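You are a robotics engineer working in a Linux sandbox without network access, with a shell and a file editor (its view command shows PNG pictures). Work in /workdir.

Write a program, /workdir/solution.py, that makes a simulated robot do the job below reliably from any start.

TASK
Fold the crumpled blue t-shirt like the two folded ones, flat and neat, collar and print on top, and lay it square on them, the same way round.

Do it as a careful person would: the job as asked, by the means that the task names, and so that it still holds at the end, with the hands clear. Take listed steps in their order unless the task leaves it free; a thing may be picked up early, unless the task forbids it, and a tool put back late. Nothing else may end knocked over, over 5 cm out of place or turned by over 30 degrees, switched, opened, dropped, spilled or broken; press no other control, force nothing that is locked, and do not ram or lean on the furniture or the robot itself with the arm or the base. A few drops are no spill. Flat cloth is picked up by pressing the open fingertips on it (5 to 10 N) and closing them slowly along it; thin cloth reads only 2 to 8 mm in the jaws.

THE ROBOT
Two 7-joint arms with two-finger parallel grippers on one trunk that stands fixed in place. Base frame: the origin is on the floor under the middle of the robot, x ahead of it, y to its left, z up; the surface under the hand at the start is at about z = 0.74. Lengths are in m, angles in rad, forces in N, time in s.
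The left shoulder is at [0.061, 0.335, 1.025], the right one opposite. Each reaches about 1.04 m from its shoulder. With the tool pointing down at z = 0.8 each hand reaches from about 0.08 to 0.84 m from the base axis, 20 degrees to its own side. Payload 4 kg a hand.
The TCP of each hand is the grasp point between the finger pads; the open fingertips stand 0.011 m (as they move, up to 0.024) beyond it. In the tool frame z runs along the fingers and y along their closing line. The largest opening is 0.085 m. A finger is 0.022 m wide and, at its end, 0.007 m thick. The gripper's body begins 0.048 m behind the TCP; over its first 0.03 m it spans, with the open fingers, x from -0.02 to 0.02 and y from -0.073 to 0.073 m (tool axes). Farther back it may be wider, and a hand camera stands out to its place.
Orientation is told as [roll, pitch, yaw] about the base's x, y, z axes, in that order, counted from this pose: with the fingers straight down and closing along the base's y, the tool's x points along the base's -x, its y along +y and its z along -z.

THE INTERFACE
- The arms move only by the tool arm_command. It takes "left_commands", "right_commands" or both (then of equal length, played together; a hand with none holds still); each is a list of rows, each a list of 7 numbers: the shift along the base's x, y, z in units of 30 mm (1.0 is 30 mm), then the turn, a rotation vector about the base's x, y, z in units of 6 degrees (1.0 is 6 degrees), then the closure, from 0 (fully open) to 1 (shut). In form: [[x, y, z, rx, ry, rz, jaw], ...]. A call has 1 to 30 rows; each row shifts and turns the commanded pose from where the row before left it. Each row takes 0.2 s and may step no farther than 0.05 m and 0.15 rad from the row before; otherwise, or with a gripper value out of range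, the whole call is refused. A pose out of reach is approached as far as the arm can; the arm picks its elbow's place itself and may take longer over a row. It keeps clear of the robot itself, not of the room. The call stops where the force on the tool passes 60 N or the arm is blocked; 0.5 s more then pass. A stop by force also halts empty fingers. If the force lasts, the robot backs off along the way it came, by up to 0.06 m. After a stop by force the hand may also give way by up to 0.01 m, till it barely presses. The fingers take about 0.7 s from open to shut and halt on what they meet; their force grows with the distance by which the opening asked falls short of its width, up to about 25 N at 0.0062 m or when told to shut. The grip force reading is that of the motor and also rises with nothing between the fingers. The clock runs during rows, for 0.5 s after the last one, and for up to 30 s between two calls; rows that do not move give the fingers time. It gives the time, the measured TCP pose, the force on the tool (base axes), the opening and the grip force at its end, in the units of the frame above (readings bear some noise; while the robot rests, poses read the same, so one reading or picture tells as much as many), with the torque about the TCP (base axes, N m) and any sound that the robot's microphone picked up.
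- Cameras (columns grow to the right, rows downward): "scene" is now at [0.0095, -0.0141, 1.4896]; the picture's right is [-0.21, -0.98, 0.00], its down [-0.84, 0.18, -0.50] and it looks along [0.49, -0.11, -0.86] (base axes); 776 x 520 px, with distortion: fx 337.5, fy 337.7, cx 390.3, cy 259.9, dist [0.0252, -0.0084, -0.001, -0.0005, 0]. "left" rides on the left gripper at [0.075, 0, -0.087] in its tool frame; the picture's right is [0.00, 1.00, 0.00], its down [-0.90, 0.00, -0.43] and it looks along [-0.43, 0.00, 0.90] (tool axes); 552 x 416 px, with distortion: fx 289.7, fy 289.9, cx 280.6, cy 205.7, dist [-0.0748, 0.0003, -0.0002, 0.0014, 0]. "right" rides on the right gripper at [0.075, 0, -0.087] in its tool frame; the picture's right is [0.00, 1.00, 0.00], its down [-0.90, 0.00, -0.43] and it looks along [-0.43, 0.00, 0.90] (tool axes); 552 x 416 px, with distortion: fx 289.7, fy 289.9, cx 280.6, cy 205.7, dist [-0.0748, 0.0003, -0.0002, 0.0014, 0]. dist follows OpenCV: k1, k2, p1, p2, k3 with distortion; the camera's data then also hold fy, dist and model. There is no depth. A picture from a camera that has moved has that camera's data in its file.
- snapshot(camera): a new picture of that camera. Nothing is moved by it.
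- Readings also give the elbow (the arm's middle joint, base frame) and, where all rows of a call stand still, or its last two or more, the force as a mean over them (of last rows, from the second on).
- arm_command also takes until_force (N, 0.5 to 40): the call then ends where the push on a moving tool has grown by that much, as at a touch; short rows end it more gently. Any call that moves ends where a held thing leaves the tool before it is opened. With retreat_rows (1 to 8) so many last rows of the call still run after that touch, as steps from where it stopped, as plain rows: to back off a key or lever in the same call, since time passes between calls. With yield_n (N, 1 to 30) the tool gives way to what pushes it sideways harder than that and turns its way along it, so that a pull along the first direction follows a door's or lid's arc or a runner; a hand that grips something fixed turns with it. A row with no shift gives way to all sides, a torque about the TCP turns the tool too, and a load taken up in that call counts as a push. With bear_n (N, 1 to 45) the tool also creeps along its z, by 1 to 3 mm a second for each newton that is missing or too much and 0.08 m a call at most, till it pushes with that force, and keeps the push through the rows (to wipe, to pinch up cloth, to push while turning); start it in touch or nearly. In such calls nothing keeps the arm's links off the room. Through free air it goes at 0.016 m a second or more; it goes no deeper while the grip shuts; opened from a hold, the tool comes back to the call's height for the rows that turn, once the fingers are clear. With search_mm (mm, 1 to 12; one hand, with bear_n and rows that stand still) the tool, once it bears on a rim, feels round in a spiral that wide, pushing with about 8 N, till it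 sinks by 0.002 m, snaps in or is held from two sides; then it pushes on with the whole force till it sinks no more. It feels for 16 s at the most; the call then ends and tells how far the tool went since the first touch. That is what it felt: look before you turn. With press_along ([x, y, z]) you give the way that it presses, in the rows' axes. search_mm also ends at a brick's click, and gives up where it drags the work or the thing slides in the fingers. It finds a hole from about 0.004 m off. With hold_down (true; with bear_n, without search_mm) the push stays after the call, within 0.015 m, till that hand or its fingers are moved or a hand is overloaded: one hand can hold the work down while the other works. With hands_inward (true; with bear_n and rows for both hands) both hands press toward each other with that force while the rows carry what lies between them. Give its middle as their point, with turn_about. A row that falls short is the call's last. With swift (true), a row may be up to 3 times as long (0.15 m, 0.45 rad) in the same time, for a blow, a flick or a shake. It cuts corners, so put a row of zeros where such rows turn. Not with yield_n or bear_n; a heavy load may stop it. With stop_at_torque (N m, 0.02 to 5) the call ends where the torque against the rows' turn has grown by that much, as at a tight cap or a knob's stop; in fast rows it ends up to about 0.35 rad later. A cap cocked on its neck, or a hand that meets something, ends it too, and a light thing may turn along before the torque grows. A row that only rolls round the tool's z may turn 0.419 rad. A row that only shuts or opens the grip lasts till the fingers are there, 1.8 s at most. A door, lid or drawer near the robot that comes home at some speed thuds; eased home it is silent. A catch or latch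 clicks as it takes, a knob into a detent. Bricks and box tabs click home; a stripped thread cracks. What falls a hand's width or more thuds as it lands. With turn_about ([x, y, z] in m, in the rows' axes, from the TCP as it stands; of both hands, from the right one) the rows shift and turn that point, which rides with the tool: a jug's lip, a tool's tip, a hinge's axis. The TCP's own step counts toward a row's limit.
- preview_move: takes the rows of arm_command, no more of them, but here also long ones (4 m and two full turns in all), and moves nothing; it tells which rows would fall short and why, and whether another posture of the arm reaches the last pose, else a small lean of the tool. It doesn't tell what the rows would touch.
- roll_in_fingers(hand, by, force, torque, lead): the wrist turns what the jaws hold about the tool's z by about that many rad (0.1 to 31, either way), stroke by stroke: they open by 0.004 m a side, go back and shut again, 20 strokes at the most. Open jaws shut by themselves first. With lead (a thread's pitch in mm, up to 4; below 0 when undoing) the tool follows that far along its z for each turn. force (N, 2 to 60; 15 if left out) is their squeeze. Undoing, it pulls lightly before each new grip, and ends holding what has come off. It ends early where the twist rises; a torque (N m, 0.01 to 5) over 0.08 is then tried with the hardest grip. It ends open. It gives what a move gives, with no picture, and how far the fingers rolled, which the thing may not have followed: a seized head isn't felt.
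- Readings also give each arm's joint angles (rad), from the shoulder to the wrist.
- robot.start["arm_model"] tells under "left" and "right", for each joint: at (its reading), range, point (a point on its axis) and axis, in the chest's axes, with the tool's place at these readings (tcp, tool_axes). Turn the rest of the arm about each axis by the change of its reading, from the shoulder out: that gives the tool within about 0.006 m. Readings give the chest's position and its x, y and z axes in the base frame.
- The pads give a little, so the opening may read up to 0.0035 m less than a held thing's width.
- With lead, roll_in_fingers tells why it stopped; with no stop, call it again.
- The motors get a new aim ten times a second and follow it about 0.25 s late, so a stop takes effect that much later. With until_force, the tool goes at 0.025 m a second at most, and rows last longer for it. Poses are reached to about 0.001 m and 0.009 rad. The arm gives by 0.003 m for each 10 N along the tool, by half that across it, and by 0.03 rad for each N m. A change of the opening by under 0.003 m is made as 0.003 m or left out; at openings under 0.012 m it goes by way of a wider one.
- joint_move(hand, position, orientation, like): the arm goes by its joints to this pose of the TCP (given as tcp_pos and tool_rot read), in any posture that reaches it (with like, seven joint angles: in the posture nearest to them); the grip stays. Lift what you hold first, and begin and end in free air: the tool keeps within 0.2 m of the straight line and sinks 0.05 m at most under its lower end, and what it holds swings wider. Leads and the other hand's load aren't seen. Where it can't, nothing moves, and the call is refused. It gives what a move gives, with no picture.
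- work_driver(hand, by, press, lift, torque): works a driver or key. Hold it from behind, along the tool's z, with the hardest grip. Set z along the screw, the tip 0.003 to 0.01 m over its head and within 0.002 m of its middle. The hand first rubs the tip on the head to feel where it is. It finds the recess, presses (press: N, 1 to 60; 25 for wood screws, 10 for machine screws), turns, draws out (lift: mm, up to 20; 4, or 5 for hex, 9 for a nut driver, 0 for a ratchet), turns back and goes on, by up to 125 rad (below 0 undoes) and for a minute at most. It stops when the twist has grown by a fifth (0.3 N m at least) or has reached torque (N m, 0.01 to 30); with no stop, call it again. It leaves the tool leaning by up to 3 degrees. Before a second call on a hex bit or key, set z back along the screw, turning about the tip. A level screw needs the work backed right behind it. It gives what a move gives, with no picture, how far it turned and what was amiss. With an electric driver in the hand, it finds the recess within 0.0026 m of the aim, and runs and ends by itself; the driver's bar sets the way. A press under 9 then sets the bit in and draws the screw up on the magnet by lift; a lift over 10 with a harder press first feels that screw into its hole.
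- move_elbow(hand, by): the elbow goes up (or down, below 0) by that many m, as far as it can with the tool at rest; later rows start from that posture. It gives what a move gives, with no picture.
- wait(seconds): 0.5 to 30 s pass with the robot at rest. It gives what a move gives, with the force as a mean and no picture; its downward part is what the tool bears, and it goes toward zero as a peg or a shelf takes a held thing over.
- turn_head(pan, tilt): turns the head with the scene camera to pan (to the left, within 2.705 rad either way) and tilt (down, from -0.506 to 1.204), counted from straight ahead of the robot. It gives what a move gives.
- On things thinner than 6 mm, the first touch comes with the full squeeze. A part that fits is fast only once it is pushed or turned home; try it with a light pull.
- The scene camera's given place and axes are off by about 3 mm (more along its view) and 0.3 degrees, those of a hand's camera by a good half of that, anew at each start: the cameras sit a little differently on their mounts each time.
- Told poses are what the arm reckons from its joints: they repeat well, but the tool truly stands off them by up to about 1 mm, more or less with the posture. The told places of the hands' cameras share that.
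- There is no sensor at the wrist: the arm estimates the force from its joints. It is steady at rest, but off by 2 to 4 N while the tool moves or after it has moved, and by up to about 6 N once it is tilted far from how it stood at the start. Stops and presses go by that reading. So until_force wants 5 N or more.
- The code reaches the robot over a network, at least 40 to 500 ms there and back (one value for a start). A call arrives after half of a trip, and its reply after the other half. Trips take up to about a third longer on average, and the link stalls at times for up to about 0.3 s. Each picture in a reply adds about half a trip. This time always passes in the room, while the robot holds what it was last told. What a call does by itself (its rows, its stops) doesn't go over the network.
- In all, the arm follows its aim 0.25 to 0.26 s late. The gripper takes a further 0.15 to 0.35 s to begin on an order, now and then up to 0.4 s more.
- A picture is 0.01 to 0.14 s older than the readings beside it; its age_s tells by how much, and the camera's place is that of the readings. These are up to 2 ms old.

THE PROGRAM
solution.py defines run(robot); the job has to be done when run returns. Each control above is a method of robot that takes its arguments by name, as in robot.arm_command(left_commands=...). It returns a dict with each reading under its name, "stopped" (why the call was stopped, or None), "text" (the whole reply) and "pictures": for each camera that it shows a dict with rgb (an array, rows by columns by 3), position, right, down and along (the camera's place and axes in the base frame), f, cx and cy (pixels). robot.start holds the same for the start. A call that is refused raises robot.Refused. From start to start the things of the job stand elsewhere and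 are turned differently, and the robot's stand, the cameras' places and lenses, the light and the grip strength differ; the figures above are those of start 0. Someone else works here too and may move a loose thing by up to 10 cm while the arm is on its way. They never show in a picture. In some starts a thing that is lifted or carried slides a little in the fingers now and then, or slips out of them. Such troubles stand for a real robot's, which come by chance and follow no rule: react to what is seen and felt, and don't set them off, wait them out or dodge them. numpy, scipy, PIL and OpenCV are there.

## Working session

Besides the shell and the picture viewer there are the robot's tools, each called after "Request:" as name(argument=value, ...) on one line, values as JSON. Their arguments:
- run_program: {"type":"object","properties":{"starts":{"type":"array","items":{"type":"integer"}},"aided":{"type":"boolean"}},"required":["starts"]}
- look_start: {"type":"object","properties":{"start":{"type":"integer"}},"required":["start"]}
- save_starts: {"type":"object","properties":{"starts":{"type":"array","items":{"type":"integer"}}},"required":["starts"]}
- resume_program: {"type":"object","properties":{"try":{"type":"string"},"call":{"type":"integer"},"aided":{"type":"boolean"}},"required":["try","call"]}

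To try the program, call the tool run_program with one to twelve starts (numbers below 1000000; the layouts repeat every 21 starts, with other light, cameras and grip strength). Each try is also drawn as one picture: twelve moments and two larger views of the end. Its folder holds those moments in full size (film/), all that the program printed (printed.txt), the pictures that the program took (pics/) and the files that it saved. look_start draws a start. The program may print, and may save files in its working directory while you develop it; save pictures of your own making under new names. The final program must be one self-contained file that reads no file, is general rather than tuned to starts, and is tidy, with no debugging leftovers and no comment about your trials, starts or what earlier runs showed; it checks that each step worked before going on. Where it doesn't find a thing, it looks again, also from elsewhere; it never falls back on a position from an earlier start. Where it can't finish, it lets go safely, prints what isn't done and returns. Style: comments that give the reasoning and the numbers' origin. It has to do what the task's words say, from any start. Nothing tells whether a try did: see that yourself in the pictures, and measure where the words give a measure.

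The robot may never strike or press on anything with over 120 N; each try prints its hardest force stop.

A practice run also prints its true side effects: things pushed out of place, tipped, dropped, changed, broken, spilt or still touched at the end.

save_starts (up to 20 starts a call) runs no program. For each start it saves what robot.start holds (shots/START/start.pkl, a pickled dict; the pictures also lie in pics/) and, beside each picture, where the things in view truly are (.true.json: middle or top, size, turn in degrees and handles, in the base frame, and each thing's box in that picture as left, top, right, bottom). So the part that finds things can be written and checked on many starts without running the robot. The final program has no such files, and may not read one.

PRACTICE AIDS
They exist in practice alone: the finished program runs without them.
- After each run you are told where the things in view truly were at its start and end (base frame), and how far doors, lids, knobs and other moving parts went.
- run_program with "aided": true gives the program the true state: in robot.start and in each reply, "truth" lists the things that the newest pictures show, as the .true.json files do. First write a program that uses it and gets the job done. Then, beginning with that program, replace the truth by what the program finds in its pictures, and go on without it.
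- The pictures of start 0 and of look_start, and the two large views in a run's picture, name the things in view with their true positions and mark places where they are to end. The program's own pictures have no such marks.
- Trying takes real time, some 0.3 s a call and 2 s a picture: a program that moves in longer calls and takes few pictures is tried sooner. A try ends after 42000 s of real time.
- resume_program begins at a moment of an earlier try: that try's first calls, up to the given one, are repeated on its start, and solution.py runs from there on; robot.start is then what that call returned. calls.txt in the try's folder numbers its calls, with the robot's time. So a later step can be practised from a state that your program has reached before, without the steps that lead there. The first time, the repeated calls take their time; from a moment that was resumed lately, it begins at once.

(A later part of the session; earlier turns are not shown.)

```bash
cd /workdir; cat dev/e_job.py dev/z_debug.py
```

```text
# ---------------------------------------------------------------- the job

PARK = {"left": np.array([0.42, 0.22, 1.12]), "right": np.array([0.40, -0.45, 1.10])}
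PARK_JOINTS = {"left": [0.8, 0.1, 0.6, 1.9, 0, 1.2, 0], "right": [-0.6, 0.1, -0.5, 1.9, 0, 1.2, 0]}
PINCH_GAP = 0.04
INSET = 0.015
FOLD_V = 0.091
FOLD_U = 0.205


class Setback(Exception):
    """A step did not come out as it should."""


class Job:
    def __init__(self, robot):
        self.robot, self.arms = robot, Arms(robot)
        self.pile = self.front = self.picture = self.view = None

    # ------------------------------------------------------------ looking

    def snapshot(self, camera="scene"):
        self.picture = self.robot.snapshot(camera=camera)["pictures"][camera]
        return self.picture

    def survey(self):
        for hand in ("right", "left"):
            self.arms.swing_to(hand, PARK[hand], [0.25, 0, 0], PARK_JOINTS[hand])
        self.robot.turn_head(pan=-0.2, tilt=0.85)
        self.pile = find_print(View(self.snapshot(), PILE_HEIGHT))
        self.front = front_edge(self.picture, self.pile.origin[0])
        print("pile", self.pile.origin, np.degrees(self.pile.angle), "front", self.front)

    def look(self, fresh=True, height=0.004):
        if fresh:
            self.snapshot()
        self.view = View(self.picture, height)
        corners = self.pile.world(rectangle(FOLDED_LENGTH + 0.02, FOLDED_WIDTH + 0.03))
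        box = np.vstack([corners, seen_on_table(self.picture, [above(c, PILE_HEIGHT) for c in corners])])
        hidden = region(cv2.convexHull(box.astype("f4"))[:, 0])
        parts = pieces(self.view.cloth & ~hidden & (GRID[..., 1] > -0.53), 0.004)
        if not parts:
            raise Setback("the shirt is not in sight")
        return Outline(parts[0])

    def in_sight(self, points):
        """Which of these points on the table the arms do not hide in the newest picture."""
        eye = np.asarray(self.picture["position"])
        rays = np.c_[points, np.full(len(points), TABLE)] - eye
        rays /= dist(rays, 0)[:, None]
        clear = np.ones(len(points), bool)
        for hand, pose in self.arms.pose.items():
            balls = postures(hand, pose[:3], pose[None, 3:6])[0][0] - eye
            clear &= (dist(np.cross(rays[:, None], balls), 0) > BALL_RADII + 0.02).all(1)
        return clear

    # ------------------------------------------------------------ gripping

    def holding(self):
        return [h for h in HANDS if self.arms.pose[h][6] == 0 and self.arms.opening(h) > 0.0008]

    def play(self, hands=()):
        done = self.arms.run()
        if not done:
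            raise Setback("a move was cut short")
        if not set(hands) <= set(self.holding()):
            raise Setback("the cloth is not in the fingers")

    def pinch(self, spots, facings, gap=PINCH_GAP, depth=0.002):
        arms = self.arms
        stances = choose_stances(arms.last(), {h: above(spots[h], 0) for h in spots}, facings, level=True)

        def step(height, **how):
            arms.to({h: above(spots[h], height + 0.010 * np.sin(dist(stances[h][:2], 0))) for h in spots},
                    stances=stances, **how)

        step(0.06, speed=0.6, opening=gap)
        step(0.011, rows=1)
        step(-depth, rows=1)
        step(-depth - 0.001, rows=1)
        for k, opening in enumerate(np.linspace(gap, 0.013, 4)[1:]):
            step(-depth + 0.001 * (-1) ** k, rows=1, opening=opening)
        arms.by(spots, 0, rows=1, opening=0.0)
        arms.by(spots, 0, rows=1)
        self.play(spots)

    def pinch_corners(self, corners):
        self.pinch({h: c.point + INSET * c.inward for h, c in corners.items()},
                   {h: heading(c.inward) for h, c in corners.items()})

    def let_go(self, hands, gap=PINCH_GAP, lift=0.07):
        self.arms.by(hands, 0, rows=1, opening=gap)
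        self.arms.by(hands, [0, 0, lift], speed=0.4)

    def put_down(self, hands):
        arms = self.arms
        if hands:
            arms.to({h: above(arms.tip(h), min(arms.tip(h)[2] - TABLE, 0.025)) for h in hands})
            self.let_go(hands, lift=0.1)

    def park(self, hands=HANDS):
        self.arms.to({h: PARK[h] for h in hands}, 0.6, stances={h: [0.25, 0, 0] for h in hands})

    def carry(self, tips, **how):
        """Moves both hands; they turn with the line between them."""
        before = self.arms.tip("left") - self.arms.tip("right")
        turn = wrap(heading(np.subtract(tips["left"], tips["right"])) - heading(before))
        self.arms.to(tips, turn=turn, **how)

    # ------------------------------------------------------------ unfolding

    def take_ends(self, shirt):
        arms = self.arms
        tip = min(shirt.corners(widest=3), key=lambda c: c.angle)
        self.pinch({"right": tip.point + INSET * tip.inward}, {"right": 0.0})
        x = max(self.front + 0.17, 0.45)
        arms.by(["right"], [0, 0, 0.1])
        arms.to({"right": (x, -0.03, TABLE + 0.51)}, 0.4, turn=-arms.last()["right"][5])
        arms.by(["right"], [0, -0.01, -0.01], rows=1)
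        arms.to({"right": (x, -0.12, TABLE + 0.40)}, 0.4)
        arms.to({"right": (x, -0.41, TABLE + 0.16)}, 0.4)
        self.play(["right"])
        cloth = self.look().points
        end = cloth[np.argmax(cloth[:, 1])]
        inward = unit(cloth[dist(cloth, end) < 0.03].mean(0) - end)
        self.pinch({"left": end + INSET * inward}, {"left": 0.0})

    def stretch_and_lay(self):
        arms = self.arms
        x = max(self.front + 0.05, 0.36)

        def pair(x, height, span):
            return {"left": above((x, -0.2 + span / 2), height), "right": above((x, -0.2 - span / 2), height)}

        span = min(dist(arms.tip("left"), arms.tip("right")) + 0.01, 0.5)
        self.carry(pair(x, 0.42, span), speed=0.35)
        self.play(HANDS)
        self.carry(pair(x, 0.42, 0.54), speed=0.05)
        arms.run(until_force=5)
        span = dist(arms.tip("left"), arms.tip("right")) - 0.015
        print("span", span)
        drop = np.clip(0.79 - span, 0.3, 0.42)
        self.carry(pair(x + 0.01, drop, span))
        self.carry(pair(x + drop + 0.03, 0.04, span))
        self.play(HANDS)

    def take_side(self, side):
        """Takes the hem corner and the sleeve tip; gives the hand that has the hem."""
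        hem_hand = "left" if side[0].point[1] > side[1].point[1] else "right"
        if self.holding():
            self.put_down(self.holding())
            self.play()
            shirt = self.look()
            side = find_side(shirt) or [min(shirt.corners(), key=lambda c: dist(c.point, old.point)) for old in side]
        self.pinch_corners({hem_hand: side[0], other(hem_hand): side[1]})
        return hem_hand

    def lay_by_side(self, hem_hand):
        way = 1 if hem_hand == "right" else -1      # the collar lies toward +y or -y
        x = np.clip(self.front + 0.27, 0.59, 0.76)
        frame = Frame((x, -0.225 - way * COLLAR[0] / 2), way * np.pi / 2, -way)
        hem, sleeve = frame.world([HEM + [0.008, -0.012], SLEEVE - [0.003, 0.015]])
        span, lead = dist(hem, sleeve), sleeve[0] - hem[0]

        def hold(height, back, ahead):
            rise = min(0.04, lead - ahead)
            along = np.sqrt(span ** 2 - ahead ** 2 - rise ** 2)
            tip = sleeve - [back, 0]
            return {other(hem_hand): above(tip, height), hem_hand: above(tip - [ahead, way * along], height - rise)}

        self.arms.by(HANDS, [0, 0, 0.1])
        self.carry(hold(0.33, 0.48, 0))
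        self.carry(hold(0.51, 0.535, 0))
        self.carry(hold(0.49, 0.535, 0), rows=2)
        self.carry(hold(0.06, 0.07, lead - 0.04))
        self.carry(hold(0.02, 0, lead), speed=0.2)
        self.play(HANDS)
        return frame

    def check_flat(self, frame, shirt):
        model = OUTLINE[OUTLINE[:, 1] < 0.12]
        frame = frame.fitted(model[model[:, 1] < 0.06], shirt)
        model = model[self.in_sight(frame.world(model))]
        frame = frame.fitted(model, shirt)
        gaps = shirt.gap(frame.world(model))
        lettering = (self.view.yellow & shirt.mask).sum()
        print("flat", frame.origin, np.degrees(frame.angle), "gaps", np.percentile(gaps, [50, 90, 100]), "yellow", lettering,
              "held", frame.local([self.arms.tip(h) for h in HANDS]).ravel(), "area", shirt.area)
        return frame if gaps.max() < 0.02 and lettering < 50 else None

    def unfold(self):
        shirt, regrips = self.look(fresh=False), 0
        for _ in range(8):
            try:
                side = find_side(shirt)
                if side:
                    frame = self.lay_by_side(self.take_side(side))
                    shirt = self.look()
                    frame = self.check_flat(frame, shirt)
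                    if frame:
                        return frame
                    continue
                if len(self.holding()) == 2 and regrips < 2:
                    regrips += 1
                    hand = HANDS[regrips - 1]
                    self.put_down([hand])
                    self.play()
                    self.pinch_corners({hand: min(self.look().corners(), key=lambda c: c.point[0])})
                else:
                    regrips = 0
                    if self.holding():
                        self.clear()
                        shirt = self.look()
                    self.take_ends(shirt)
                self.stretch_and_lay()
            except Setback as trouble:
                print("Setback:", trouble)
                self.clear()
            shirt = self.look()
        raise Setback("the shirt would not lie flat")

    def clear(self):
        arms = self.arms
        held = self.holding()
        if held and max(arms.tip(h)[2] for h in held) > TABLE + 0.1:
            shift = np.array([self.front + 0.3, -0.2]) - np.mean([arms.tip(h)[:2] for h in held], 0)
            arms.to({h: above(arms.tip(h)[:2] + shift, arms.tip(h)[2] - TABLE) for h in held})
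        self.put_down(held)
        arms.by(HANDS, [0, 0, 0.05], opening=PINCH_GAP)
        self.park()
        arms.run()

    # ------------------------------------------------------------ folding

    def fold_over(self, frame, axis, line, landing):
        """Carries what the hands hold over the line (u or v = line) to its mirror image."""
        arms = self.arms
        start = {h: frame.local(arms.tip(h)) for h in HANDS}
        for angle in np.linspace(0, np.pi, 7)[1:]:
            tips = {}
            for hand, point in start.items():
                reach, point = point[axis] - line, point.copy()
                point[axis] = line + reach * np.cos(angle)
                tips[hand] = above(frame.world(point), landing + 0.7 * abs(reach) * np.sin(angle))
            arms.to(tips, 0.2)
        self.play(HANDS)
        self.let_go(HANDS)
        self.park()
        self.play()

    def edge_at(self, frame, shirt, axis, sign, between):
        """How far the shirt reaches along +-u or +-v, over this range of the other coordinate."""
        edge = frame.local(shirt.edge)
        part = edge[(edge[:, 1 - axis] > between[0]) & (edge[:, 1 - axis] < between[1]), axis]
        return np.median(part[sign * (part - part.mean()) > 0])

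    def fold(self, frame):
        hem_hand = "left" if frame.axes[0, 1] < 0 else "right"
        self.fold_over(frame, 1, FOLD_V, 0.012)
        shirt = self.look()
        frame = frame.fitted(OUTLINE[OUTLINE[:, 1] < 0.06], shirt)
        far = [self.edge_at(frame, shirt, 1, 1, r) for r in ((0.02, 0.1), (0.16, 0.24), (0.3, 0.38))]
        print("first fold", np.array(far))
        corners = [min(shirt.corners(), key=lambda c: dist(c.point, frame.world(p * [1, -1]))) for p in (HEM, SLEEVE)]
        self.pinch_corners({hem_hand: corners[0], other(hem_hand): corners[1]})
        self.fold_over(frame, 1, -FOLD_V, 0.014)
        shirt = self.look()
        sides = np.array([[self.edge_at(frame, shirt, 1, s, r) for r in ((0.02, 0.1), (0.16, 0.24), (0.3, 0.38))] for s in (1, -1)])
        hem = [self.edge_at(frame, shirt, 0, -1, r) for r in ((0.04, 0.08), (-0.08, -0.04))]
        print("second fold", sides.ravel(), np.array(hem), frame.local(shirt.edge)[:, 0].max())
        self.peek(frame.world((0.2, 0)))
        far_hand = other(hem_hand)
        along = frame.angle
        self.pinch({far_hand: frame.world((hem[0] + 0.008, sides[0, 0] - 0.02)), hem_hand: frame.world((hem[1] + 0.008, sides[1, 0] + 0.02))},
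                   {h: along + np.pi / 2 for h in HANDS}, depth=0.001)
        self.fold_over(frame, 0, FOLD_U - 0.002, 0.025)
        shirt = self.look(height=0.01)
        sides = np.array([[self.edge_at(frame, shirt, 1, s, r) for r in ((0.22, 0.27), (0.33, 0.38))] for s in (1, -1)])
        ends = [self.edge_at(frame, shirt, 0, -1, r) for r in ((0.04, 0.08), (-0.08, -0.04))]
        print("half fold", sides.ravel(), np.array(ends), frame.local(shirt.edge)[:, 0].max())
        self.peek(frame.world((0.3, 0)))
        self.pile = find_print(View(self.snapshot(), PILE_HEIGHT), self.pile.origin) or self.pile
        self.pinch({far_hand: frame.world((ends[0] + 0.008, sides[0, 0] - 0.02)), hem_hand: frame.world((ends[1] + 0.008, sides[1, 0] + 0.02))},
                   {h: along + np.pi / 2 for h in HANDS}, gap=0.05, depth=0.0)
        self.transfer(frame)

    def peek(self, at):
        self.arms.to({"right": above(at - [0.12, 0], 0.33)}, 0.6, stances={"right": [0.44, 0, 0]}, opening=0.07)
        self.arms.run()
        self.robot.snapshot(camera="right")

    def transfer(self, frame):
        arms, pile = self.arms, self.pile
        span = dist(arms.tip("left"), arms.tip("right"))
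        middle = (arms.tip("left") + arms.tip("right"))[:2] / 2
        across = unit((arms.tip("left") - arms.tip("right"))[:2])

        def hold(at, height, angle):
            return {h: above(at + s * span / 2 * toward(angle), height) for h, s in zip(HANDS, (1, -1))}

        angle = heading(across)
        self.carry(hold(middle + 0.05 * frame.axes[0], 0.1, angle), speed=0.2)
        self.carry(hold(middle + 0.1 * frame.axes[0], 0.3, angle), speed=0.25)
        final = pile.angle + np.pi / 2
        start = pile.world((FOLDED_LENGTH / 2 + 0.03, 0))
        self.carry(hold((middle + start) / 2, 0.31, angle + wrap(final - angle) * 0.6), speed=0.25)
        self.carry(hold(start, 0.29, final), speed=0.25, lean=0.4 * pile.axes[0])
        self.play(HANDS)
        self.snapshot()
        lean = 0.9 * pile.axes[0]
        self.carry(hold(pile.world((FOLDED_LENGTH / 2 - 0.01, 0)), PILE_HEIGHT + 0.205, final), speed=0.15, lean=0.5 * lean)
        self.carry(hold(pile.world((-FOLDED_LENGTH / 2 + 0.04, 0)), PILE_HEIGHT + 0.04, final), speed=0.15, lean=lean)
        self.carry(hold(pile.world((-FOLDED_LENGTH / 2 + 0.018, 0)), PILE_HEIGHT + 0.015, final), speed=0.1, lean=lean)
        self.play(HANDS)
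        self.snapshot()
        arms.by(HANDS, 0, rows=1, opening=0.03)
        arms.by(HANDS, np.r_[-0.05 * pile.axes[0], 0.02], speed=0.15)
        arms.by(HANDS, [0, 0, 0.12])
        self.park()
        self.play()
        self.snapshot()
        self.peek(pile.origin)


def run(robot):
    job = Job(robot)
    job.survey()
    try:
        job.fold(job.unfold())
    except Setback as trouble:
        print("Not done:", trouble)
        job.clear()

import os, sys, time
class Spy:
    def __init__(s, robot):
        s.r = robot; s.start = robot.start; s.Refused = robot.Refused; s.n = 0; s.t0 = time.time()
    def __getattr__(s, name):
        f = getattr(s.r, name)
        def call(**kw):
            fr = sys._getframe(1); names = []
            while fr and len(names) < 4: names.append(fr.f_code.co_name); fr = fr.f_back
            r = f(**kw); s.n += 1; s.last = r
            rows = max([len(kw.get(h + '_commands', [])) for h in HANDS])
            print(f"#{s.n} [{time.time()-s.t0:.0f}s t={r.get('time_s')}] {name} {'<'.join(n for n in names if n not in ('run','<module>'))} {rows or ''} {r.get('stopped') or ''}")
            if name in ('arm_command', 'joint_move', 'wait'):
                for h in HANDS:
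                    if name == 'arm_command' and h + '_commands' not in kw: continue
                    R = Rotation.from_euler('xyz', r[h + '_tool_rot']) * TOOL_DOWN; x, y, z = R.as_matrix().T
                    print('    ', h[0], (r[h + '_tcp_pos'] + TIP * z).round(4), f'face {np.arctan2(y[0], -y[1]):.2f} z {z[0]:.2f},{z[1]:.2f}', 'F', r[h + '_wrist_force'], 'o', r[h + '_opening'], r[h + '_grasp_force'], 'elb', np.round(r[h + '_elbow'], 2))
                for l in r['text'].split('\n'):
                    if 'reach' in l or 'sound' in l or 'left the' in l or 'short' in l: print('     !!', l[:300])
            if name == 'snapshot':
                for t in r.get('truth', []) or []:
                    if t.get('name') == 'blue t-shirt': print('     T', t.get('own_corners'), t.get('neck'), t.get('lies_open'), t.get('top_z'))
            return r
        return call
try: START = int(os.getcwd().split('start')[-1].split('_')[0])
except Exception: START = 0
_run = run
def run(robot):
    np.set_printoptions(suppress=True, precision=3, linewidth=200)
    try: _run(Spy(robot))
    finally: print('\n'.join([' ' * 150] * 40))
```

```bash
cd /workdir; for s in 4 5 10; do echo ==== $s; grep -v '^\s*$' runs/007_start$s/printed.txt | cut -c1-190 | sed 's/ elb .*//' | grep -v '^     T'; done
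```

```text
==== 4
#1 [11s t=6.6] joint_move swing_to<survey  
     l [0.449 0.098 1.07 ] face 3.14 z 0.00,-0.00 F [-1.0, -0.1, -0.5] o 0.0853 0.0
     r [ 0.4  -0.45  1.1 ] face -0.00 z 0.25,-0.00 F [0.2, 0.1, -0.9] o 0.0853 0.1
#2 [27s t=15.8] joint_move swing_to<survey  
     l [0.42 0.22 1.12] face -0.00 z 0.25,-0.00 F [-0.1, 1.0, 0.6] o 0.0853 0.0
     r [ 0.4  -0.45  1.1 ] face 0.00 z 0.25,0.00 F [0.2, -0.9, -0.2] o 0.0853 0.1
#3 [29s t=17.1] turn_head survey  
#4 [31s t=None] snapshot snapshot<survey  
pile [0.711 0.193] -20.07844059407385 front 0.39599999999999924
#5 [175s t=26.9] arm_command play<pinch<take_ends 13 
     r [ 0.646 -0.026  0.745] face 0.09 z 0.01,0.00 F [1.1, 0.0, 7.1] o 0.0029 13.2
#6 [250s t=30.9] arm_command play<take_ends<unfold 16 
     r [ 0.567 -0.411  0.899] face 0.00 z 0.00,0.01 F [0.1, -0.3, -0.2] o 0.0029 13.3
#7 [256s t=None] snapshot snapshot<look<take_ends<unfold  
#8 [437s t=39.5] arm_command play<pinch<take_ends 12 
     l [ 0.528 -0.042  0.745] face -0.08 z 0.01,-0.01 F [0.4, -1.8, 8.4] o 0.0041 4.9
#9 [481s t=41.8] arm_command play<stretch_and_lay<unfold 7 
     l [0.446 0.008 1.16 ] face -0.18 z 0.08,-0.08 F [0.7, -0.2, -0.3] o 0.0041 3.8
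     r [ 0.447 -0.409  1.159] face -0.10 z 0.01,0.00 F [0.0, 0.4, -1.3] o 0.0029 13.7
#10 [525s t=44.4] arm_command stretch_and_lay<unfold 7 stopped in row 5 (left hand): the force on the tool changed by as much as was asked; the commanded pose now lies on the row's line, as 
     l [0.446 0.043 1.16 ] face -0.18 z 0.08,-0.04 F [0.5, -2.4, -0.6] o 0.0041 4.9
     r [ 0.447 -0.444  1.159] face -0.10 z 0.04,0.01 F [-0.1, 2.1, -1.3] o 0.0029 13.2
span 0.47151901746551544
#11 [578s t=47.4] arm_command play<stretch_and_lay<unfold 10 
     l [0.793 0.036 0.779] face -0.18 z 0.31,-0.07 F [-1.8, -0.5, 0.2] o 0.0035 3.8
     r [ 0.794 -0.435  0.778] face -0.11 z 0.16,-0.08 F [0.2, -0.1, -0.8] o 0.0029 13.1
#12 [586s t=None] snapshot snapshot<look<unfold  
#13 [612s t=50.3] arm_command play<take_side<unfold 4 
     l [0.795 0.035 0.865] face -0.18 z 0.31,-0.07 F [0.2, 1.1, 1.5] o 0.0397 0.1
     r [ 0.794 -0.436  0.865] face -0.11 z 0.16,-0.08 F [-0.2, -1.6, -1.8] o 0.0397 0.0
#14 [614s t=None] snapshot snapshot<look<take_side<unfold  
#15 [756s t=58.8] arm_command play<pinch<pinch_corners 11 
     l [ 0.615 -0.108  0.743] face -0.37 z 0.06,-0.01 F [-1.1, 1.7, 5.1] o 0.0035 7.3
     r [ 0.614 -0.373  0.743] face 0.34 z 0.01,-0.01 F [-0.1, 0.2, 5.0] o 0.0035 32.2
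#16 [877s t=65.6] arm_command play<lay_by_side<unfold 28 
     l [ 0.804 -0.017  0.76 ] face -0.09 z 0.39,-0.14 F [-0.6, 0.7, -0.1] o 0.0035 7.2
     r [ 0.897 -0.319  0.76 ] face 0.58 z 0.47,-0.00 F [-0.6, -1.5, -0.4] o 0.0035 31.6
#17 [884s t=None] snapshot snapshot<look<unfold  
flat [0.755 0.037] -95.65968656810026 gaps [0.005 0.01  0.015] yellow 0 held [0.049 0.054 0.34  0.176] area 0.128552
#18 [960s t=69.3] arm_command play<fold_over<fold 10 
     l [ 0.877 -0.024  0.751] face -0.14 z 0.52,-0.29 F [-1.9, 0.7, 1.4] o 0.0035 7.1
     r [ 0.727 -0.303  0.752] face 0.63 z 0.01,-0.00 F [0.2, -0.5, -0.6] o 0.0035 32.0
#19 [996s t=73.4] arm_command play<fold_over<fold 8 
     l [0.422 0.221 1.119] face 0.00 z 0.25,0.01 F [-0.3, -1.7, 1.3] o 0.0403 0.0
     r [ 0.401 -0.452  1.1  ] face -0.00 z 0.25,-0.01 F [-0.9, -0.3, 0.2] o 0.0403 0.1
#20 [999s t=None] snapshot snapshot<look<fold  
first fold [0.113 0.1   0.116]
#21 [1137s t=82.8] arm_command play<pinch<pinch_corners 12 
     l [0.681 0.065 0.742] face -0.91 z 0.01,0.00 F [0.2, 0.0, 7.8] o 0.0043 9.1
     r [ 0.524 -0.201  0.743] face -0.01 z 0.01,-0.01 F [-0.2, -0.5, 7.4] o 0.0043 7.8
#22 [1219s t=87.1] arm_command play<fold_over<fold 12 
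     l [0.779 0.04  0.754] face -0.89 z 0.24,-0.15 F [0.0, 1.5, 0.6] o 0.0041 8.9
     r [ 0.786 -0.271  0.753] face -0.02 z 0.17,-0.00 F [0.7, -0.7, 1.5] o 0.0043 7.7
#23 [1257s t=91.4] arm_command play<fold_over<fold 7 
     l [0.421 0.222 1.119] face 0.01 z 0.25,0.01 F [0.4, 0.7, 0.6] o 0.04 0.1
     r [ 0.401 -0.451  1.099] face -0.00 z 0.25,-0.01 F [-0.4, 0.1, -0.1] o 0.0403 0.1
#24 [1260s t=None] snapshot snapshot<look<fold  
second fold [ 0.111  0.102  0.115 -0.053 -0.056 -0.055] [0.004 0.102] 0.427652875615013
#25 [1267s t=94.9] arm_command peek<fold 4 
     r [ 0.65  -0.154  1.071] face -0.01 z 0.43,-0.01 F [-0.8, -1.2, -0.7] o 0.0705 0.0
#26 [1268s t=None] snapshot peek<fold  
#27 [1439s t=104.7] arm_command play<pinch<fold 13 
     l [ 0.765 -0.056  0.754] face -0.50 z 0.73,-0.39 F [-1.5, 0.5, 4.8] o 0.0049 31.4
     r [0.906 0.006 0.753] face 0.88 z 0.53,0.64 F [-3.2, -2.5, 6.8] o 0.0029 8.6
#28 [1537s t=109.2] arm_command play<fold_over<fold 17 
     l [ 0.715 -0.235  0.765] face -0.55 z 0.38,-0.38 F [0.5, -0.3, 2.9] o 0.0043 31.7
     r [ 0.809 -0.364  0.765] face 0.87 z 0.25,0.00 F [-1.2, 1.4, -0.1] o 0.0032 9.8
#29 [1584s t=113.5] arm_command play<fold_over<fold 8 
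     l [0.421 0.221 1.119] face 0.01 z 0.25,0.01 F [-1.2, 1.1, 1.8] o 0.0403 0.0
     r [ 0.401 -0.451  1.1  ] face -0.00 z 0.25,-0.01 F [-0.7, -1.4, -0.3] o 0.04 0.1
#30 [1587s t=None] snapshot snapshot<look<fold  
half fold [ 0.067  0.098 -0.04  -0.074] [0.237 0.262] 0.42686179929550816
#31 [1591s t=116.0] arm_command peek<fold 3 
     r [ 0.625 -0.248  1.07 ] face -0.01 z 0.43,-0.01 F [-1.4, -1.4, -0.1] o 0.0699 0.0
#32 [1592s t=None] snapshot peek<fold  
#33 [1594s t=None] snapshot snapshot<fold  
#34 [1844s t=126.4] arm_command play<pinch<fold 14 
     l [ 0.735 -0.219  0.762] face -0.18 z 0.90,-0.17 F [-2.1, -2.1, 12.7] o 0.0081 25.3
     r [ 0.808 -0.209  0.75 ] face -0.03 z 0.19,-0.01 F [-0.9, -2.8, 8.3] o 0.0072 8.6
#35 [2069s t=133.3] arm_command play<transfer<fold 24 stopped in row 24 (left hand): the arm was blocked (upper arm on something outside); the commanded pose is now the measured one
     l [0.839 0.113 1.034] face -1.84 z 0.47,-0.50 F [-0.9, 3.7, -0.6] o 0.0067 21.6
     r [0.83  0.061 1.036] face -1.98 z 0.52,0.52 F [-1.8, -2.3, 0.7] o 0.0032 31.9
Not done: a move was cut short
#36 [2204s t=139.9] arm_command clear 22 
     l [0.419 0.221 1.12 ] face -0.00 z 0.25,-0.00 F [1.2, -0.4, 1.0] o 0.0397 0.1
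     r [ 0.4  -0.45  1.1 ] face -0.00 z 0.25,0.00 F [-0.9, -1.5, 0.1] o 0.04 0.1
==== 5
#1 [12s t=6.2] joint_move swing_to<survey  
     l [0.512 0.183 0.998] face 3.14 z 0.00,0.00 F [-0.3, 0.7, -0.3] o 0.0851 0.1
     r [ 0.4   -0.449  1.1  ] face 0.00 z 0.25,0.00 F [1.0, -1.1, -1.3] o 0.0851 0.1
#2 [29s t=15.7] joint_move swing_to<survey  
     l [0.42 0.22 1.12] face -0.00 z 0.25,-0.00 F [0.6, 0.1, 0.2] o 0.0851 0.1
     r [ 0.4  -0.45  1.1 ] face 0.00 z 0.25,0.00 F [0.8, 0.1, -1.4] o 0.0851 0.0
#3 [31s t=16.8] turn_head survey  
#4 [33s t=None] snapshot snapshot<survey  
pile [0.683 0.244] 6.950533955447639 front 0.49599999999999933
#5 [167s t=26.4] arm_command play<pinch<take_ends 14 
     r [0.734 0.011 0.747] face 0.07 z 0.24,0.02 F [1.4, -1.5, 3.9] o 0.004 4.3
#6 [236s t=30.2] arm_command play<take_ends<unfold 16 
     r [ 0.666 -0.411  0.9  ] face 0.00 z 0.08,0.00 F [-0.4, -1.2, 0.4] o 0.0021 27.4
#7 [239s t=None] snapshot snapshot<look<take_ends<unfold  
#8 [408s t=38.7] arm_command play<pinch<take_ends 12 
     l [ 0.651 -0.03   0.743] face -0.05 z 0.07,-0.00 F [0.4, -0.7, 3.5] o 0.0047 3.3
#9 [453s t=40.8] arm_command play<stretch_and_lay<unfold 7 
     l [0.546 0.012 1.159] face -0.10 z 0.16,-0.15 F [-0.4, -1.2, -1.5] o 0.0032 28.0
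     r [ 0.546 -0.413  1.159] face -0.04 z 0.08,0.00 F [-0.2, -0.8, -2.1] o 0.0021 27.4
#10 [493s t=43.2] arm_command stretch_and_lay<unfold 6 stopped in row 5 (left hand): the force on the tool changed by as much as was asked; the commanded pose now lies on the row's line, as 
     l [0.545 0.045 1.159] face -0.10 z 0.16,-0.12 F [-0.3, -2.4, 0.5] o 0.0032 27.7
     r [ 0.546 -0.445  1.16 ] face -0.04 z 0.08,-0.05 F [0.2, 1.9, -1.9] o 0.0025 27.8
span 0.4753265567650774
#11 [551s t=46.7] arm_command play<stretch_and_lay<unfold 10 
     l [0.891 0.038 0.781] face -0.14 z 0.52,-0.22 F [-1.3, -1.8, 0.9] o 0.0032 27.9
     r [ 0.89  -0.439  0.781] face -0.04 z 0.46,-0.01 F [1.3, 0.6, -1.0] o 0.0021 27.8
#12 [555s t=None] snapshot snapshot<look<unfold  
#13 [591s t=49.9] arm_command play<take_side<unfold 4 
     l [0.89  0.04  0.862] face -0.14 z 0.52,-0.22 F [0.2, 1.0, 0.5] o 0.0401 0.1
     r [ 0.891 -0.44   0.864] face -0.04 z 0.46,-0.01 F [1.6, -0.2, -1.1] o 0.0401 0.1
#14 [593s t=None] snapshot snapshot<look<take_side<unfold  
#15 [716s t=57.8] arm_command play<pinch<pinch_corners 11 
     l [ 0.707 -0.101  0.744] face -0.29 z 0.28,-0.08 F [1.0, -0.3, 4.5] o 0.0029 4.3
     r [ 0.728 -0.376  0.742] face 0.34 z 0.01,0.00 F [0.1, 0.9, 5.0] o 0.0036 27.8
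#16 [813s t=64.2] arm_command play<lay_by_side<unfold 28 
     l [ 0.898 -0.016  0.756] face -0.15 z 0.59,-0.28 F [-0.7, -0.8, -1.6] o 0.0025 3.1
     r [ 0.991 -0.32   0.759] face 0.42 z 0.72,-0.00 F [2.4, -0.8, -2.5] o 0.0036 27.8
#17 [817s t=None] snapshot snapshot<look<unfold  
flat [0.784 0.022] -71.62313105639679 gaps [0.01  0.041 0.073] yellow 0 held [0.074 0.096 0.389 0.089] area 0.12191199999999999
#18 [858s t=66.4] arm_command play<unfold 4 
     l [ 0.897 -0.017  0.857] face -0.15 z 0.58,-0.28 F [0.5, 0.5, -0.4] o 0.0405 0.0
#19 [861s t=None] snapshot snapshot<look<unfold  
#20 [1043s t=74.5] arm_command play<pinch<pinch_corners 12 
     l [ 0.61  -0.235  0.745] face -0.40 z 0.38,-0.16 F [-1.5, -1.2, 4.5] o 0.0044 7.8
#21 [1120s t=78.1] arm_command play<stretch_and_lay<unfold 10 
     l [0.547 0.    1.161] face -1.74 z 0.25,-0.08 F [-1.4, 0.2, -1.7] o 0.004 7.3
     r [ 0.546 -0.401  1.159] face -0.76 z 0.24,-0.01 F [0.0, 0.0, -0.8] o 0.0036 27.8
#22 [1167s t=80.6] arm_command stretch_and_lay<unfold 8 stopped in row 6 (left hand): the force on the tool changed by as much as was asked; the commanded pose now lies on the row's line, as
     l [0.547 0.037 1.161] face -1.75 z 0.21,-0.04 F [-0.3, -1.9, 0.4] o 0.004 7.4
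     r [ 0.546 -0.438  1.159] face -0.77 z 0.19,0.00 F [0.7, 1.6, -1.2] o 0.0036 28.0
span 0.4596740022455117
#23 [1236s t=84.0] arm_command play<stretch_and_lay<unfold 10 
     l [0.906 0.031 0.78 ] face -1.69 z 0.59,-0.21 F [0.4, -1.1, -1.3] o 0.004 7.3
     r [ 0.906 -0.431  0.781] face -0.73 z 0.46,-0.16 F [2.2, 2.3, -2.6] o 0.0036 27.7
#24 [1239s t=None] snapshot snapshot<look<unfold  
#25 [1267s t=87.2] arm_command play<take_side<unfold 4 
     l [0.905 0.031 0.86 ] face -1.69 z 0.59,-0.22 F [0.7, -0.4, 1.2] o 0.0401 0.1
     r [ 0.905 -0.431  0.864] face -0.73 z 0.46,-0.16 F [2.5, 0.4, -2.2] o 0.0405 0.0
#26 [1268s t=None] snapshot snapshot<look<take_side<unfold  
#27 [1410s t=95.5] arm_command play<pinch<pinch_corners 13 
     l [ 0.657 -0.366  0.75 ] face -1.06 z 0.34,-0.62 F [1.4, 0.7, 5.3] o 0.0036 5.7
     r [ 0.938 -0.442  0.75 ] face -0.42 z 0.57,-0.25 F [2.2, 1.6, 2.9] o 0.0047 28.4
#28 [1558s t=103.2] arm_command play<lay_by_side<unfold 30 
     l [ 0.878 -0.012  0.76 ] face -2.18 z 0.54,-0.24 F [0.2, -1.7, -1.2] o 0.0032 4.9
     r [ 0.943 -0.32   0.785] face -1.49 z 0.60,-0.00 F [1.9, -0.3, -1.6] o 0.0044 27.5
#29 [1582s t=104.3] arm_command play<lay_by_side<unfold 2 
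     l [ 0.897 -0.017  0.76 ] face -2.07 z 0.58,-0.28 F [0.2, -1.5, -0.1] o 0.0032 4.6
     r [ 0.989 -0.32   0.758] face -1.36 z 0.71,-0.01 F [0.3, 0.6, -2.8] o 0.0044 27.8
#30 [1586s t=None] snapshot snapshot<look<unfold  
flat [0.815 0.015] -80.48407372580368 gaps [0.005 0.086 0.1  ] yellow 0 held [0.046 0.076 0.358 0.118] area 0.095008
#31 [1626s t=106.6] arm_command play<take_side<unfold 4 
     l [ 0.897 -0.017  0.86 ] face -2.07 z 0.59,-0.29 F [1.5, -0.8, -1.3] o 0.0405 0.1
     r [ 0.988 -0.32   0.856] face -1.36 z 0.71,-0.01 F [3.2, 0.5, -5.7] o 0.0405 0.0
#32 [1629s t=None] snapshot snapshot<look<take_side<unfold  
#33 [1696s t=111.7] arm_command play<pinch<pinch_corners 15 
     l [ 0.687 -0.024  0.742] face -0.62 z 0.09,-0.08 F [0.1, 0.6, 4.3] o 0.004 27.9
     r [ 0.642 -0.295  0.741] face 0.27 z 0.02,-0.01 F [1.3, -1.8, 4.4] o 0.0047 28.1
#34 [1840s t=118.7] arm_command play<lay_by_side<unfold 27 
     l [ 0.897 -0.018  0.76 ] face -0.23 z 0.58,-0.30 F [-0.7, 0.4, -0.2] o 0.0036 27.7
     r [ 0.99  -0.32   0.761] face 0.56 z 0.72,0.00 F [1.4, 1.0, -2.8] o 0.0044 27.9
#35 [1844s t=None] snapshot snapshot<look<unfold  
flat [0.827 0.047] -85.5158446567779 gaps [0.007 0.036 0.04 ] yellow 25 held [0.071 0.066 0.378 0.135] area 0.113484
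#36 [1884s t=122.0] arm_command play<take_side<unfold 4 
     l [ 0.896 -0.017  0.854] face -0.22 z 0.58,-0.30 F [1.2, -1.0, -0.4] o 0.0395 0.1
     r [ 0.99  -0.32   0.861] face 0.56 z 0.72,0.00 F [2.2, -0.2, -2.0] o 0.0405 0.0
#37 [1886s t=None] snapshot snapshot<look<take_side<unfold  
#38 [2006s t=130.2] arm_command play<pinch<pinch_corners 12 
     l [ 0.692 -0.019  0.742] face -0.71 z 0.08,-0.09 F [-0.2, 0.5, 7.0] o 0.0032 7.0
     r [ 0.605 -0.256  0.742] face 0.04 z 0.01,-0.00 F [0.2, -1.1, 3.8] o 0.0044 8.5
#39 [2162s t=137.5] arm_command play<lay_by_side<unfold 27 
     l [ 0.897 -0.018  0.759] face -0.15 z 0.58,-0.30 F [0.0, 0.2, 0.2] o 0.0029 6.2
     r [ 0.99  -0.32   0.761] face 0.53 z 0.72,0.00 F [2.2, -0.6, -3.1] o 0.0044 8.7
#40 [2166s t=None] snapshot snapshot<look<unfold  
flat [0.803 0.017] -86.26916211411702 gaps [0.004 0.008 0.012] yellow 0 held [0.041 0.093 0.348 0.166] area 0.131432
#41 [2223s t=141.2] arm_command play<fold_over<fold 9 
     l [ 0.893 -0.018  0.751] face -0.15 z 0.58,-0.30 F [1.2, 0.7, 2.1] o 0.0029 6.5
     r [ 0.84  -0.329  0.753] face 0.67 z 0.32,-0.00 F [1.1, -2.1, -1.9] o 0.0044 9.0
#42 [2243s t=145.1] arm_command play<fold_over<fold 8 
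     l [0.42  0.22  1.119] face -0.01 z 0.24,-0.01 F [0.2, 1.0, 0.3] o 0.0395 0.1
     r [ 0.4   -0.451  1.1  ] face -0.00 z 0.25,-0.01 F [1.0, -0.3, -0.9] o 0.0405 0.1
#43 [2245s t=None] snapshot snapshot<look<fold  
first fold [0.128 0.117 0.125]
#44 [2363s t=153.7] arm_command play<pinch<pinch_corners 12 
     l [ 0.67  -0.006  0.743] face -0.71 z 0.04,-0.05 F [-2.6, 0.0, 5.3] o 0.004 10.3
     r [ 0.599 -0.294  0.743] face 0.17 z 0.01,0.00 F [1.3, -1.2, 3.1] o 0.0044 8.6
#45 [2457s t=157.8] arm_command play<fold_over<fold 12 
     l [0.754 0.002 0.754] face -0.69 z 0.23,-0.08 F [-0.1, 0.7, 0.2] o 0.004 10.1
     r [ 0.866 -0.274  0.754] face 0.16 z 0.39,-0.01 F [-0.3, -1.1, -0.2] o 0.0044 8.7
#46 [2490s t=161.8] arm_command play<fold_over<fold 7 
     l [0.419 0.22  1.12 ] face -0.00 z 0.24,-0.01 F [0.4, 0.5, 1.1] o 0.0401 0.0
     r [ 0.4   -0.452  1.1  ] face 0.00 z 0.25,-0.00 F [2.2, -1.5, -1.0] o 0.0405 0.1
#47 [2492s t=None] snapshot snapshot<look<fold  
second fold [ 0.121  0.119  0.127 -0.063 -0.058 -0.049] [0.007 0.101] 0.4348182969851814
#48 [2496s t=164.7] arm_command peek<fold 4 
     r [ 0.695 -0.179  1.071] face -0.00 z 0.43,-0.00 F [-0.4, -1.1, -1.6] o 0.0699 0.1
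#49 [2497s t=None] snapshot peek<fold  
#50 [2558s t=170.9] arm_command play<pinch<fold 13 
     l [ 0.767 -0.092  0.754] face 0.35 z 0.83,0.30 F [1.3, -1.8, 6.5] o 0.004 27.7
     r [0.903 0.013 0.75 ] face 0.19 z 0.66,0.12 F [0.8, -3.1, 0.0] o 0.0021 27.3
#51 [2669s t=176.4] arm_command play<fold_over<fold 19 
     l [ 0.78  -0.278  0.765] face 0.16 z 0.56,-0.51 F [-0.7, -0.5, 3.7] o 0.0032 28.0
     r [ 0.93  -0.359  0.765] face 0.16 z 0.53,-0.00 F [0.8, 0.2, -1.0] o 0.0021 28.0
#52 [2729s t=180.1] arm_command play<fold_over<fold 8 
     l [0.419 0.22  1.119] face -0.00 z 0.25,-0.01 F [-0.2, 0.4, 0.6] o 0.0401 0.0
     r [ 0.4  -0.45  1.1 ] face -0.00 z 0.25,-0.01 F [-0.3, -0.8, -2.4] o 0.0401 0.0
#53 [2732s t=None] snapshot snapshot<look<fold  
half fold [ 0.115  0.114 -0.078 -0.055] [0.205 0.249] 0.4178128863003934
#54 [2742s t=183.1] arm_command peek<fold 3 
     r [ 0.702 -0.279  1.071] face -0.00 z 0.43,-0.00 F [1.1, 0.4, -1.7] o 0.0699 0.0
#55 [2743s t=None] snapshot peek<fold  
#56 [2745s t=None] snapshot snapshot<fold  
#57 [2927s t=192.7] arm_command play<pinch<fold 14 
     l [ 0.763 -0.241  0.759] face -0.19 z 0.87,-0.17 F [2.1, -1.7, 6.4] o 0.0101 26.4
     r [ 0.912 -0.186  0.752] face 0.07 z 0.52,0.03 F [-0.3, -2.9, 3.9] o 0.0068 13.7
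#58 [3038s t=198.6] arm_command play<transfer<fold 24 stopped in row 24 (left hand): the arm was blocked (upper arm on something outside); the commanded pose is now the measured one
     l [0.809 0.312 1.032] face -1.94 z 0.45,-0.01 F [-0.5, -0.6, 1.7] o 0.0072 18.2
     r [0.837 0.166 1.033] face -1.89 z 0.73,0.35 F [2.9, 0.0, -2.9] o 0.0047 27.8
Not done: a move was cut short
#59 [3162s t=206.8] arm_command clear 24 
     l [0.42  0.221 1.121] face 0.00 z 0.25,-0.00 F [0.6, -0.2, -0.7] o 0.0401 0.0
     r [ 0.402 -0.453  1.101] face -0.00 z 0.26,0.00 F [0.2, -0.7, -1.9] o 0.0405 0.1
==== 10
#1 [16s t=6.5] joint_move swing_to<survey  
     l [0.522 0.152 1.013] face 3.14 z 0.00,0.00 F [-0.5, 0.2, 0.4] o 0.0853 0.1
     r [ 0.4  -0.45  1.1 ] face 0.00 z 0.25,0.00 F [-1.3, 1.7, -0.4] o 0.0853 0.0
#2 [31s t=15.8] joint_move swing_to<survey  
     l [0.42 0.22 1.12] face -0.00 z 0.24,-0.00 F [0.6, -0.8, 2.1] o 0.0853 0.0
     r [ 0.4  -0.45  1.1 ] face 0.00 z 0.25,0.00 F [-1.2, 1.3, 1.2] o 0.0853 0.0
#3 [34s t=17.1] turn_head survey  
#4 [35s t=None] snapshot snapshot<survey  
pile [0.513 0.227] 29.163696273777816 front 0.18999999999999906
#5 [188s t=26.7] arm_command play<pinch<take_ends 13 
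     r [ 0.522 -0.037  0.743] face 0.07 z 0.00,-0.00 F [-1.9, -0.6, 7.8] o 0.0036 5.6
#6 [271s t=30.8] arm_command play<take_ends<unfold 16 
     r [ 0.45  -0.411  0.9  ] face -0.00 z -0.00,0.00 F [-1.3, 2.5, -0.1] o 0.0027 3.2
#7 [277s t=None] snapshot snapshot<look<take_ends<unfold  
#8 [465s t=39.3] arm_command play<pinch<take_ends 12 
     l [ 0.402 -0.039  0.744] face -0.13 z 0.01,-0.01 F [0.2, -1.7, 10.7] o 0.0036 6.4
#9 [514s t=42.3] arm_command play<stretch_and_lay<unfold 7 
     l [0.361 0.01  1.16 ] face -0.25 z 0.08,-0.00 F [0.9, -0.6, 1.2] o 0.0032 5.3
     r [ 0.36 -0.41  1.16] face -0.13 z -0.00,-0.00 F [-2.1, 5.1, -0.3] o 0.0032 4.3
#10 [573s t=45.6] arm_command stretch_and_lay<unfold 7 stopped in row 7 (left hand): the force on the tool changed by as much as was asked; the commanded pose now lies on the row's line, as 
     l [0.36 0.06 1.16] face -0.26 z 0.01,-0.01 F [0.5, -7.1, 2.8] o 0.0027 25.6
     r [ 0.36  -0.46   1.159] face -0.13 z -0.01,0.00 F [-0.4, 7.1, -0.1] o 0.0023 25.8
span 0.5046054631341084
#11 [625s t=48.5] arm_command play<stretch_and_lay<unfold 10 
     l [0.691 0.052 0.781] face -0.25 z 0.08,0.01 F [1.9, -2.6, 1.5] o 0.0023 25.6
     r [ 0.69  -0.453  0.782] face -0.13 z -0.00,-0.00 F [-0.5, 4.4, -0.7] o 0.0023 25.8
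#12 [632s t=None] snapshot snapshot<look<unfold  
#13 [665s t=51.2] arm_command play<take_side<unfold 4 
     l [0.691 0.054 0.865] face -0.25 z 0.09,0.00 F [0.4, -0.5, -0.1] o 0.0403 0.1
     r [ 0.69  -0.454  0.866] face -0.13 z 0.00,-0.01 F [-0.4, 1.1, -0.8] o 0.0403 0.1
#14 [668s t=None] snapshot snapshot<look<take_side<unfold  
#15 [781s t=59.5] arm_command play<pinch<pinch_corners 11 
     l [ 0.5   -0.057  0.742] face -0.32 z 0.01,-0.00 F [0.9, -0.2, 5.8] o 0.004 4.0
     r [ 0.552 -0.357  0.741] face 0.56 z 0.01,-0.00 F [-0.2, 1.9, 4.1] o 0.0036 25.9
#16 [902s t=66.9] arm_command play<lay_by_side<unfold 28 
     l [ 0.729 -0.016  0.76 ] face -0.21 z 0.16,-0.15 F [2.5, -2.4, 1.7] o 0.0023 26.0
     r [ 0.82  -0.322  0.761] face 0.67 z 0.24,-0.00 F [-1.6, 1.8, 0.3] o 0.0036 25.5
#17 [909s t=None] snapshot snapshot<look<unfold  
flat [0.667 0.03 ] -94.02958956654626 gaps [0.007 0.017 0.025] yellow 0 held [0.044 0.065 0.338 0.178] area 0.128632
#18 [954s t=69.7] arm_command play<take_side<unfold 4 
     l [ 0.729 -0.016  0.86 ] face -0.21 z 0.16,-0.15 F [0.9, -2.9, 2.2] o 0.0403 0.1
     r [ 0.821 -0.321  0.861] face 0.67 z 0.24,-0.00 F [0.6, 0.5, -1.3] o 0.0397 0.0
#19 [956s t=None] snapshot snapshot<look<take_side<unfold  
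#20 [1007s t=75.3] arm_command play<pinch<pinch_corners 12 
     l [ 0.499 -0.011  0.743] face -0.57 z 0.01,-0.00 F [0.9, -1.4, 9.2] o 0.0032 25.8
     r [ 0.419 -0.254  0.742] face 0.12 z 0.01,-0.00 F [-2.3, 2.4, 6.5] o 0.0032 25.8
#21 [1116s t=81.7] arm_command play<lay_by_side<unfold 27 
     l [ 0.73  -0.015  0.76 ] face 0.03 z 0.15,-0.16 F [0.6, -2.0, 1.6] o 0.0027 26.1
     r [ 0.821 -0.321  0.76 ] face 0.72 z 0.25,-0.00 F [0.8, 2.2, 1.7] o 0.0032 25.9
#22 [1123s t=None] snapshot snapshot<look<unfold  
flat [0.673 0.01 ] -96.44131415458774 gaps [0.006 0.019 0.026] yellow 144 held [0.021 0.058 0.31  0.184] area 0.127128
#23 [1164s t=85.1] arm_command play<take_side<unfold 4 
     l [ 0.729 -0.015  0.859] face 0.03 z 0.15,-0.15 F [-0.4, -1.2, 1.5] o 0.0399 0.1
     r [ 0.821 -0.322  0.86 ] face 0.72 z 0.25,-0.00 F [-0.5, 1.6, 0.2] o 0.0403 0.0
#24 [1166s t=None] snapshot snapshot<look<take_side<unfold  
#25 [1278s t=94.4] arm_command play<pinch<pinch_corners 12 
     l [0.551 0.006 0.743] face -0.89 z 0.01,0.00 F [-2.2, -0.8, 7.9] o 0.004 9.1
     r [ 0.408 -0.271  0.742] face 0.08 z 0.01,-0.00 F [-1.0, 3.1, 7.7] o 0.004 7.8
#26 [1388s t=101.6] arm_command play<lay_by_side<unfold 27 
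     l [ 0.73  -0.015  0.758] face -0.13 z 0.16,-0.15 F [0.3, 0.0, 1.4] o 0.0036 7.8
     r [ 0.82  -0.322  0.761] face 0.84 z 0.24,0.00 F [-1.9, 3.5, -1.9] o 0.004 8.1
#27 [1396s t=None] snapshot snapshot<look<unfold  
flat [0.636 0.04 ] -77.2776579082626 gaps [0.009 0.047 0.077] yellow 0 held [0.076 0.077 0.391 0.101] area 0.11853599999999999
#28 [1439s t=104.3] arm_command play<unfold 4 
     l [ 0.73  -0.015  0.859] face -0.13 z 0.16,-0.15 F [0.8, -0.6, 1.4] o 0.0403 0.1
#29 [1444s t=None] snapshot snapshot<look<unfold  
#30 [1585s t=112.8] arm_command play<pinch<pinch_corners 12 
     l [ 0.426 -0.208  0.742] face -0.18 z 0.07,-0.00 F [2.2, 0.2, 6.9] o 0.004 5.7
#31 [1662s t=116.4] arm_command play<stretch_and_lay<unfold 10 
     l [0.362 0.013 1.158] face -1.49 z 0.09,-0.00 F [1.2, -0.5, 1.9] o 0.004 6.2
     r [ 0.36  -0.415  1.161] face -0.45 z 0.08,-0.01 F [-1.4, 2.4, -1.4] o 0.004 7.8
#32 [1704s t=119.0] arm_command stretch_and_lay<unfold 7 stopped in row 6 (right hand): the force on the tool changed by as much as was asked; the commanded pose now lies on the row's line, 
     l [0.363 0.047 1.158] face -1.48 z 0.04,-0.00 F [-0.7, -4.1, 0.1] o 0.004 5.8
     r [ 0.36  -0.448  1.161] face -0.44 z 0.03,0.00 F [-2.4, 5.5, -1.4] o 0.0036 25.7
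span 0.4795154683075002
#33 [1745s t=121.9] arm_command play<stretch_and_lay<unfold 10 
     l [0.701 0.04  0.782] face -1.48 z 0.07,0.00 F [1.6, -2.1, 2.5] o 0.004 5.4
     r [ 0.7   -0.44   0.781] face -0.44 z 0.00,-0.01 F [-0.7, 4.4, -0.4] o 0.0036 25.6
#34 [1751s t=None] snapshot snapshot<look<unfold  
#35 [1785s t=125.4] arm_command play<take_side<unfold 4 
     l [0.7   0.041 0.865] face -1.48 z 0.07,0.01 F [0.2, -1.0, 1.3] o 0.0399 0.1
     r [ 0.699 -0.441  0.865] face -0.44 z 0.00,-0.02 F [-0.4, 2.7, -0.7] o 0.0403 0.1
#36 [1786s t=None] snapshot snapshot<look<take_side<unfold  
#37 [1894s t=134.1] arm_command play<pinch<pinch_corners 13 
     l [ 0.467 -0.364  0.748] face -1.75 z -0.09,-0.51 F [1.8, -1.7, 5.2] o 0.0044 7.7
     r [ 0.721 -0.446  0.741] face -1.17 z -0.01,-0.01 F [-1.8, 2.1, 4.9] o 0.0036 25.2
#38 [2048s t=141.4] arm_command play<lay_by_side<unfold 30 
     l [ 0.718 -0.014  0.761] face -2.76 z 0.13,-0.12 F [0.3, -2.3, 1.3] o 0.0044 6.7
     r [ 0.796 -0.32   0.774] face -2.19 z 0.18,-0.00 F [-0.6, 1.5, 0.8] o 0.0032 25.2
#39 [2077s t=142.7] arm_command play<lay_by_side<unfold 1 
     l [ 0.728 -0.016  0.761] face -2.73 z 0.16,-0.15 F [0.3, -1.0, 1.9] o 0.0044 7.3
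     r [ 0.819 -0.32   0.76 ] face -2.15 z 0.23,-0.00 F [-0.6, 2.8, -0.6] o 0.0032 25.3
#40 [2083s t=None] snapshot snapshot<look<unfold  
flat [0.639 0.033] -87.19164820784304 gaps [0.005 0.088 0.102] yellow 0 held [0.055 0.086 0.36  0.165] area 0.101824
#41 [2119s t=145.4] arm_command play<take_side<unfold 4 
     l [ 0.727 -0.016  0.861] face -2.73 z 0.16,-0.15 F [1.7, -1.1, 0.9] o 0.0403 0.0
     r [ 0.819 -0.32   0.86 ] face -2.15 z 0.23,-0.00 F [0.5, 1.5, -0.8] o 0.0403 0.1
#42 [2124s t=None] snapshot snapshot<look<take_side<unfold  
#43 [2243s t=154.9] arm_command play<pinch<pinch_corners 16 
     l [0.502 0.014 0.742] face -0.73 z -0.01,-0.00 F [-0.2, -1.1, 6.3] o 0.0036 5.4
     r [ 0.425 -0.258  0.74 ] face 0.10 z 0.00,-0.01 F [-1.3, 2.0, 3.4] o 0.0036 25.9
#44 [2373s t=162.1] arm_command play<lay_by_side<unfold 27 
     l [ 0.729 -0.015  0.76 ] face -0.18 z 0.15,-0.16 F [0.1, -0.8, 2.4] o 0.0036 4.9
     r [ 0.82  -0.321  0.76 ] face 0.66 z 0.24,-0.01 F [0.8, 2.2, -1.1] o 0.0036 25.9
#45 [2381s t=None] snapshot snapshot<look<unfold  
flat [0.655 0.017] -89.4455808423952 gaps [0.005 0.011 0.019] yellow 220 held [0.036 0.073 0.338 0.163] area 0.12794
#46 [2423s t=164.9] arm_command play<take_side<unfold 4 
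     l [ 0.729 -0.016  0.86 ] face -0.18 z 0.15,-0.16 F [0.2, -1.5, 2.0] o 0.0397 0.1
     r [ 0.819 -0.321  0.862] face 0.65 z 0.25,-0.01 F [-1.9, 1.1, -0.3] o 0.0397 0.0
#47 [2427s t=None] snapshot snapshot<look<take_side<unfold  
#48 [2526s t=174.0] arm_command play<pinch<pinch_corners 12 
     l [ 0.523 -0.003  0.743] face -0.84 z -0.01,-0.00 F [2.7, 0.2, 7.1] o 0.0044 7.3
     r [ 0.423 -0.281  0.742] face 0.04 z 0.01,-0.01 F [-1.7, 2.2, 3.7] o 0.0044 8.5
#49 [2612s t=180.6] arm_command play<lay_by_side<unfold 27 
     l [ 0.729 -0.015  0.76 ] face -0.21 z 0.15,-0.16 F [1.4, 0.2, 1.9] o 0.004 6.6
     r [ 0.819 -0.32   0.761] face 0.66 z 0.25,-0.00 F [-0.1, 0.6, 0.6] o 0.0044 7.5
#50 [2619s t=None] snapshot snapshot<look<unfold  
flat [0.629 0.019] -88.00891533980095 gaps [0.004 0.009 0.028] yellow 0 held [0.041 0.098 0.345 0.18 ] area 0.132024
Not done: the shirt would not lie flat
#51 [2663s t=185.5] arm_command clear 10 
     l [0.421 0.222 1.119] face -0.01 z 0.24,-0.01 F [1.4, -0.2, 0.8] o 0.0399 0.0
     r [ 0.398 -0.451  1.101] face -0.01 z 0.25,-0.01 F [1.4, 1.1, -0.9] o 0.0403 0.1
```

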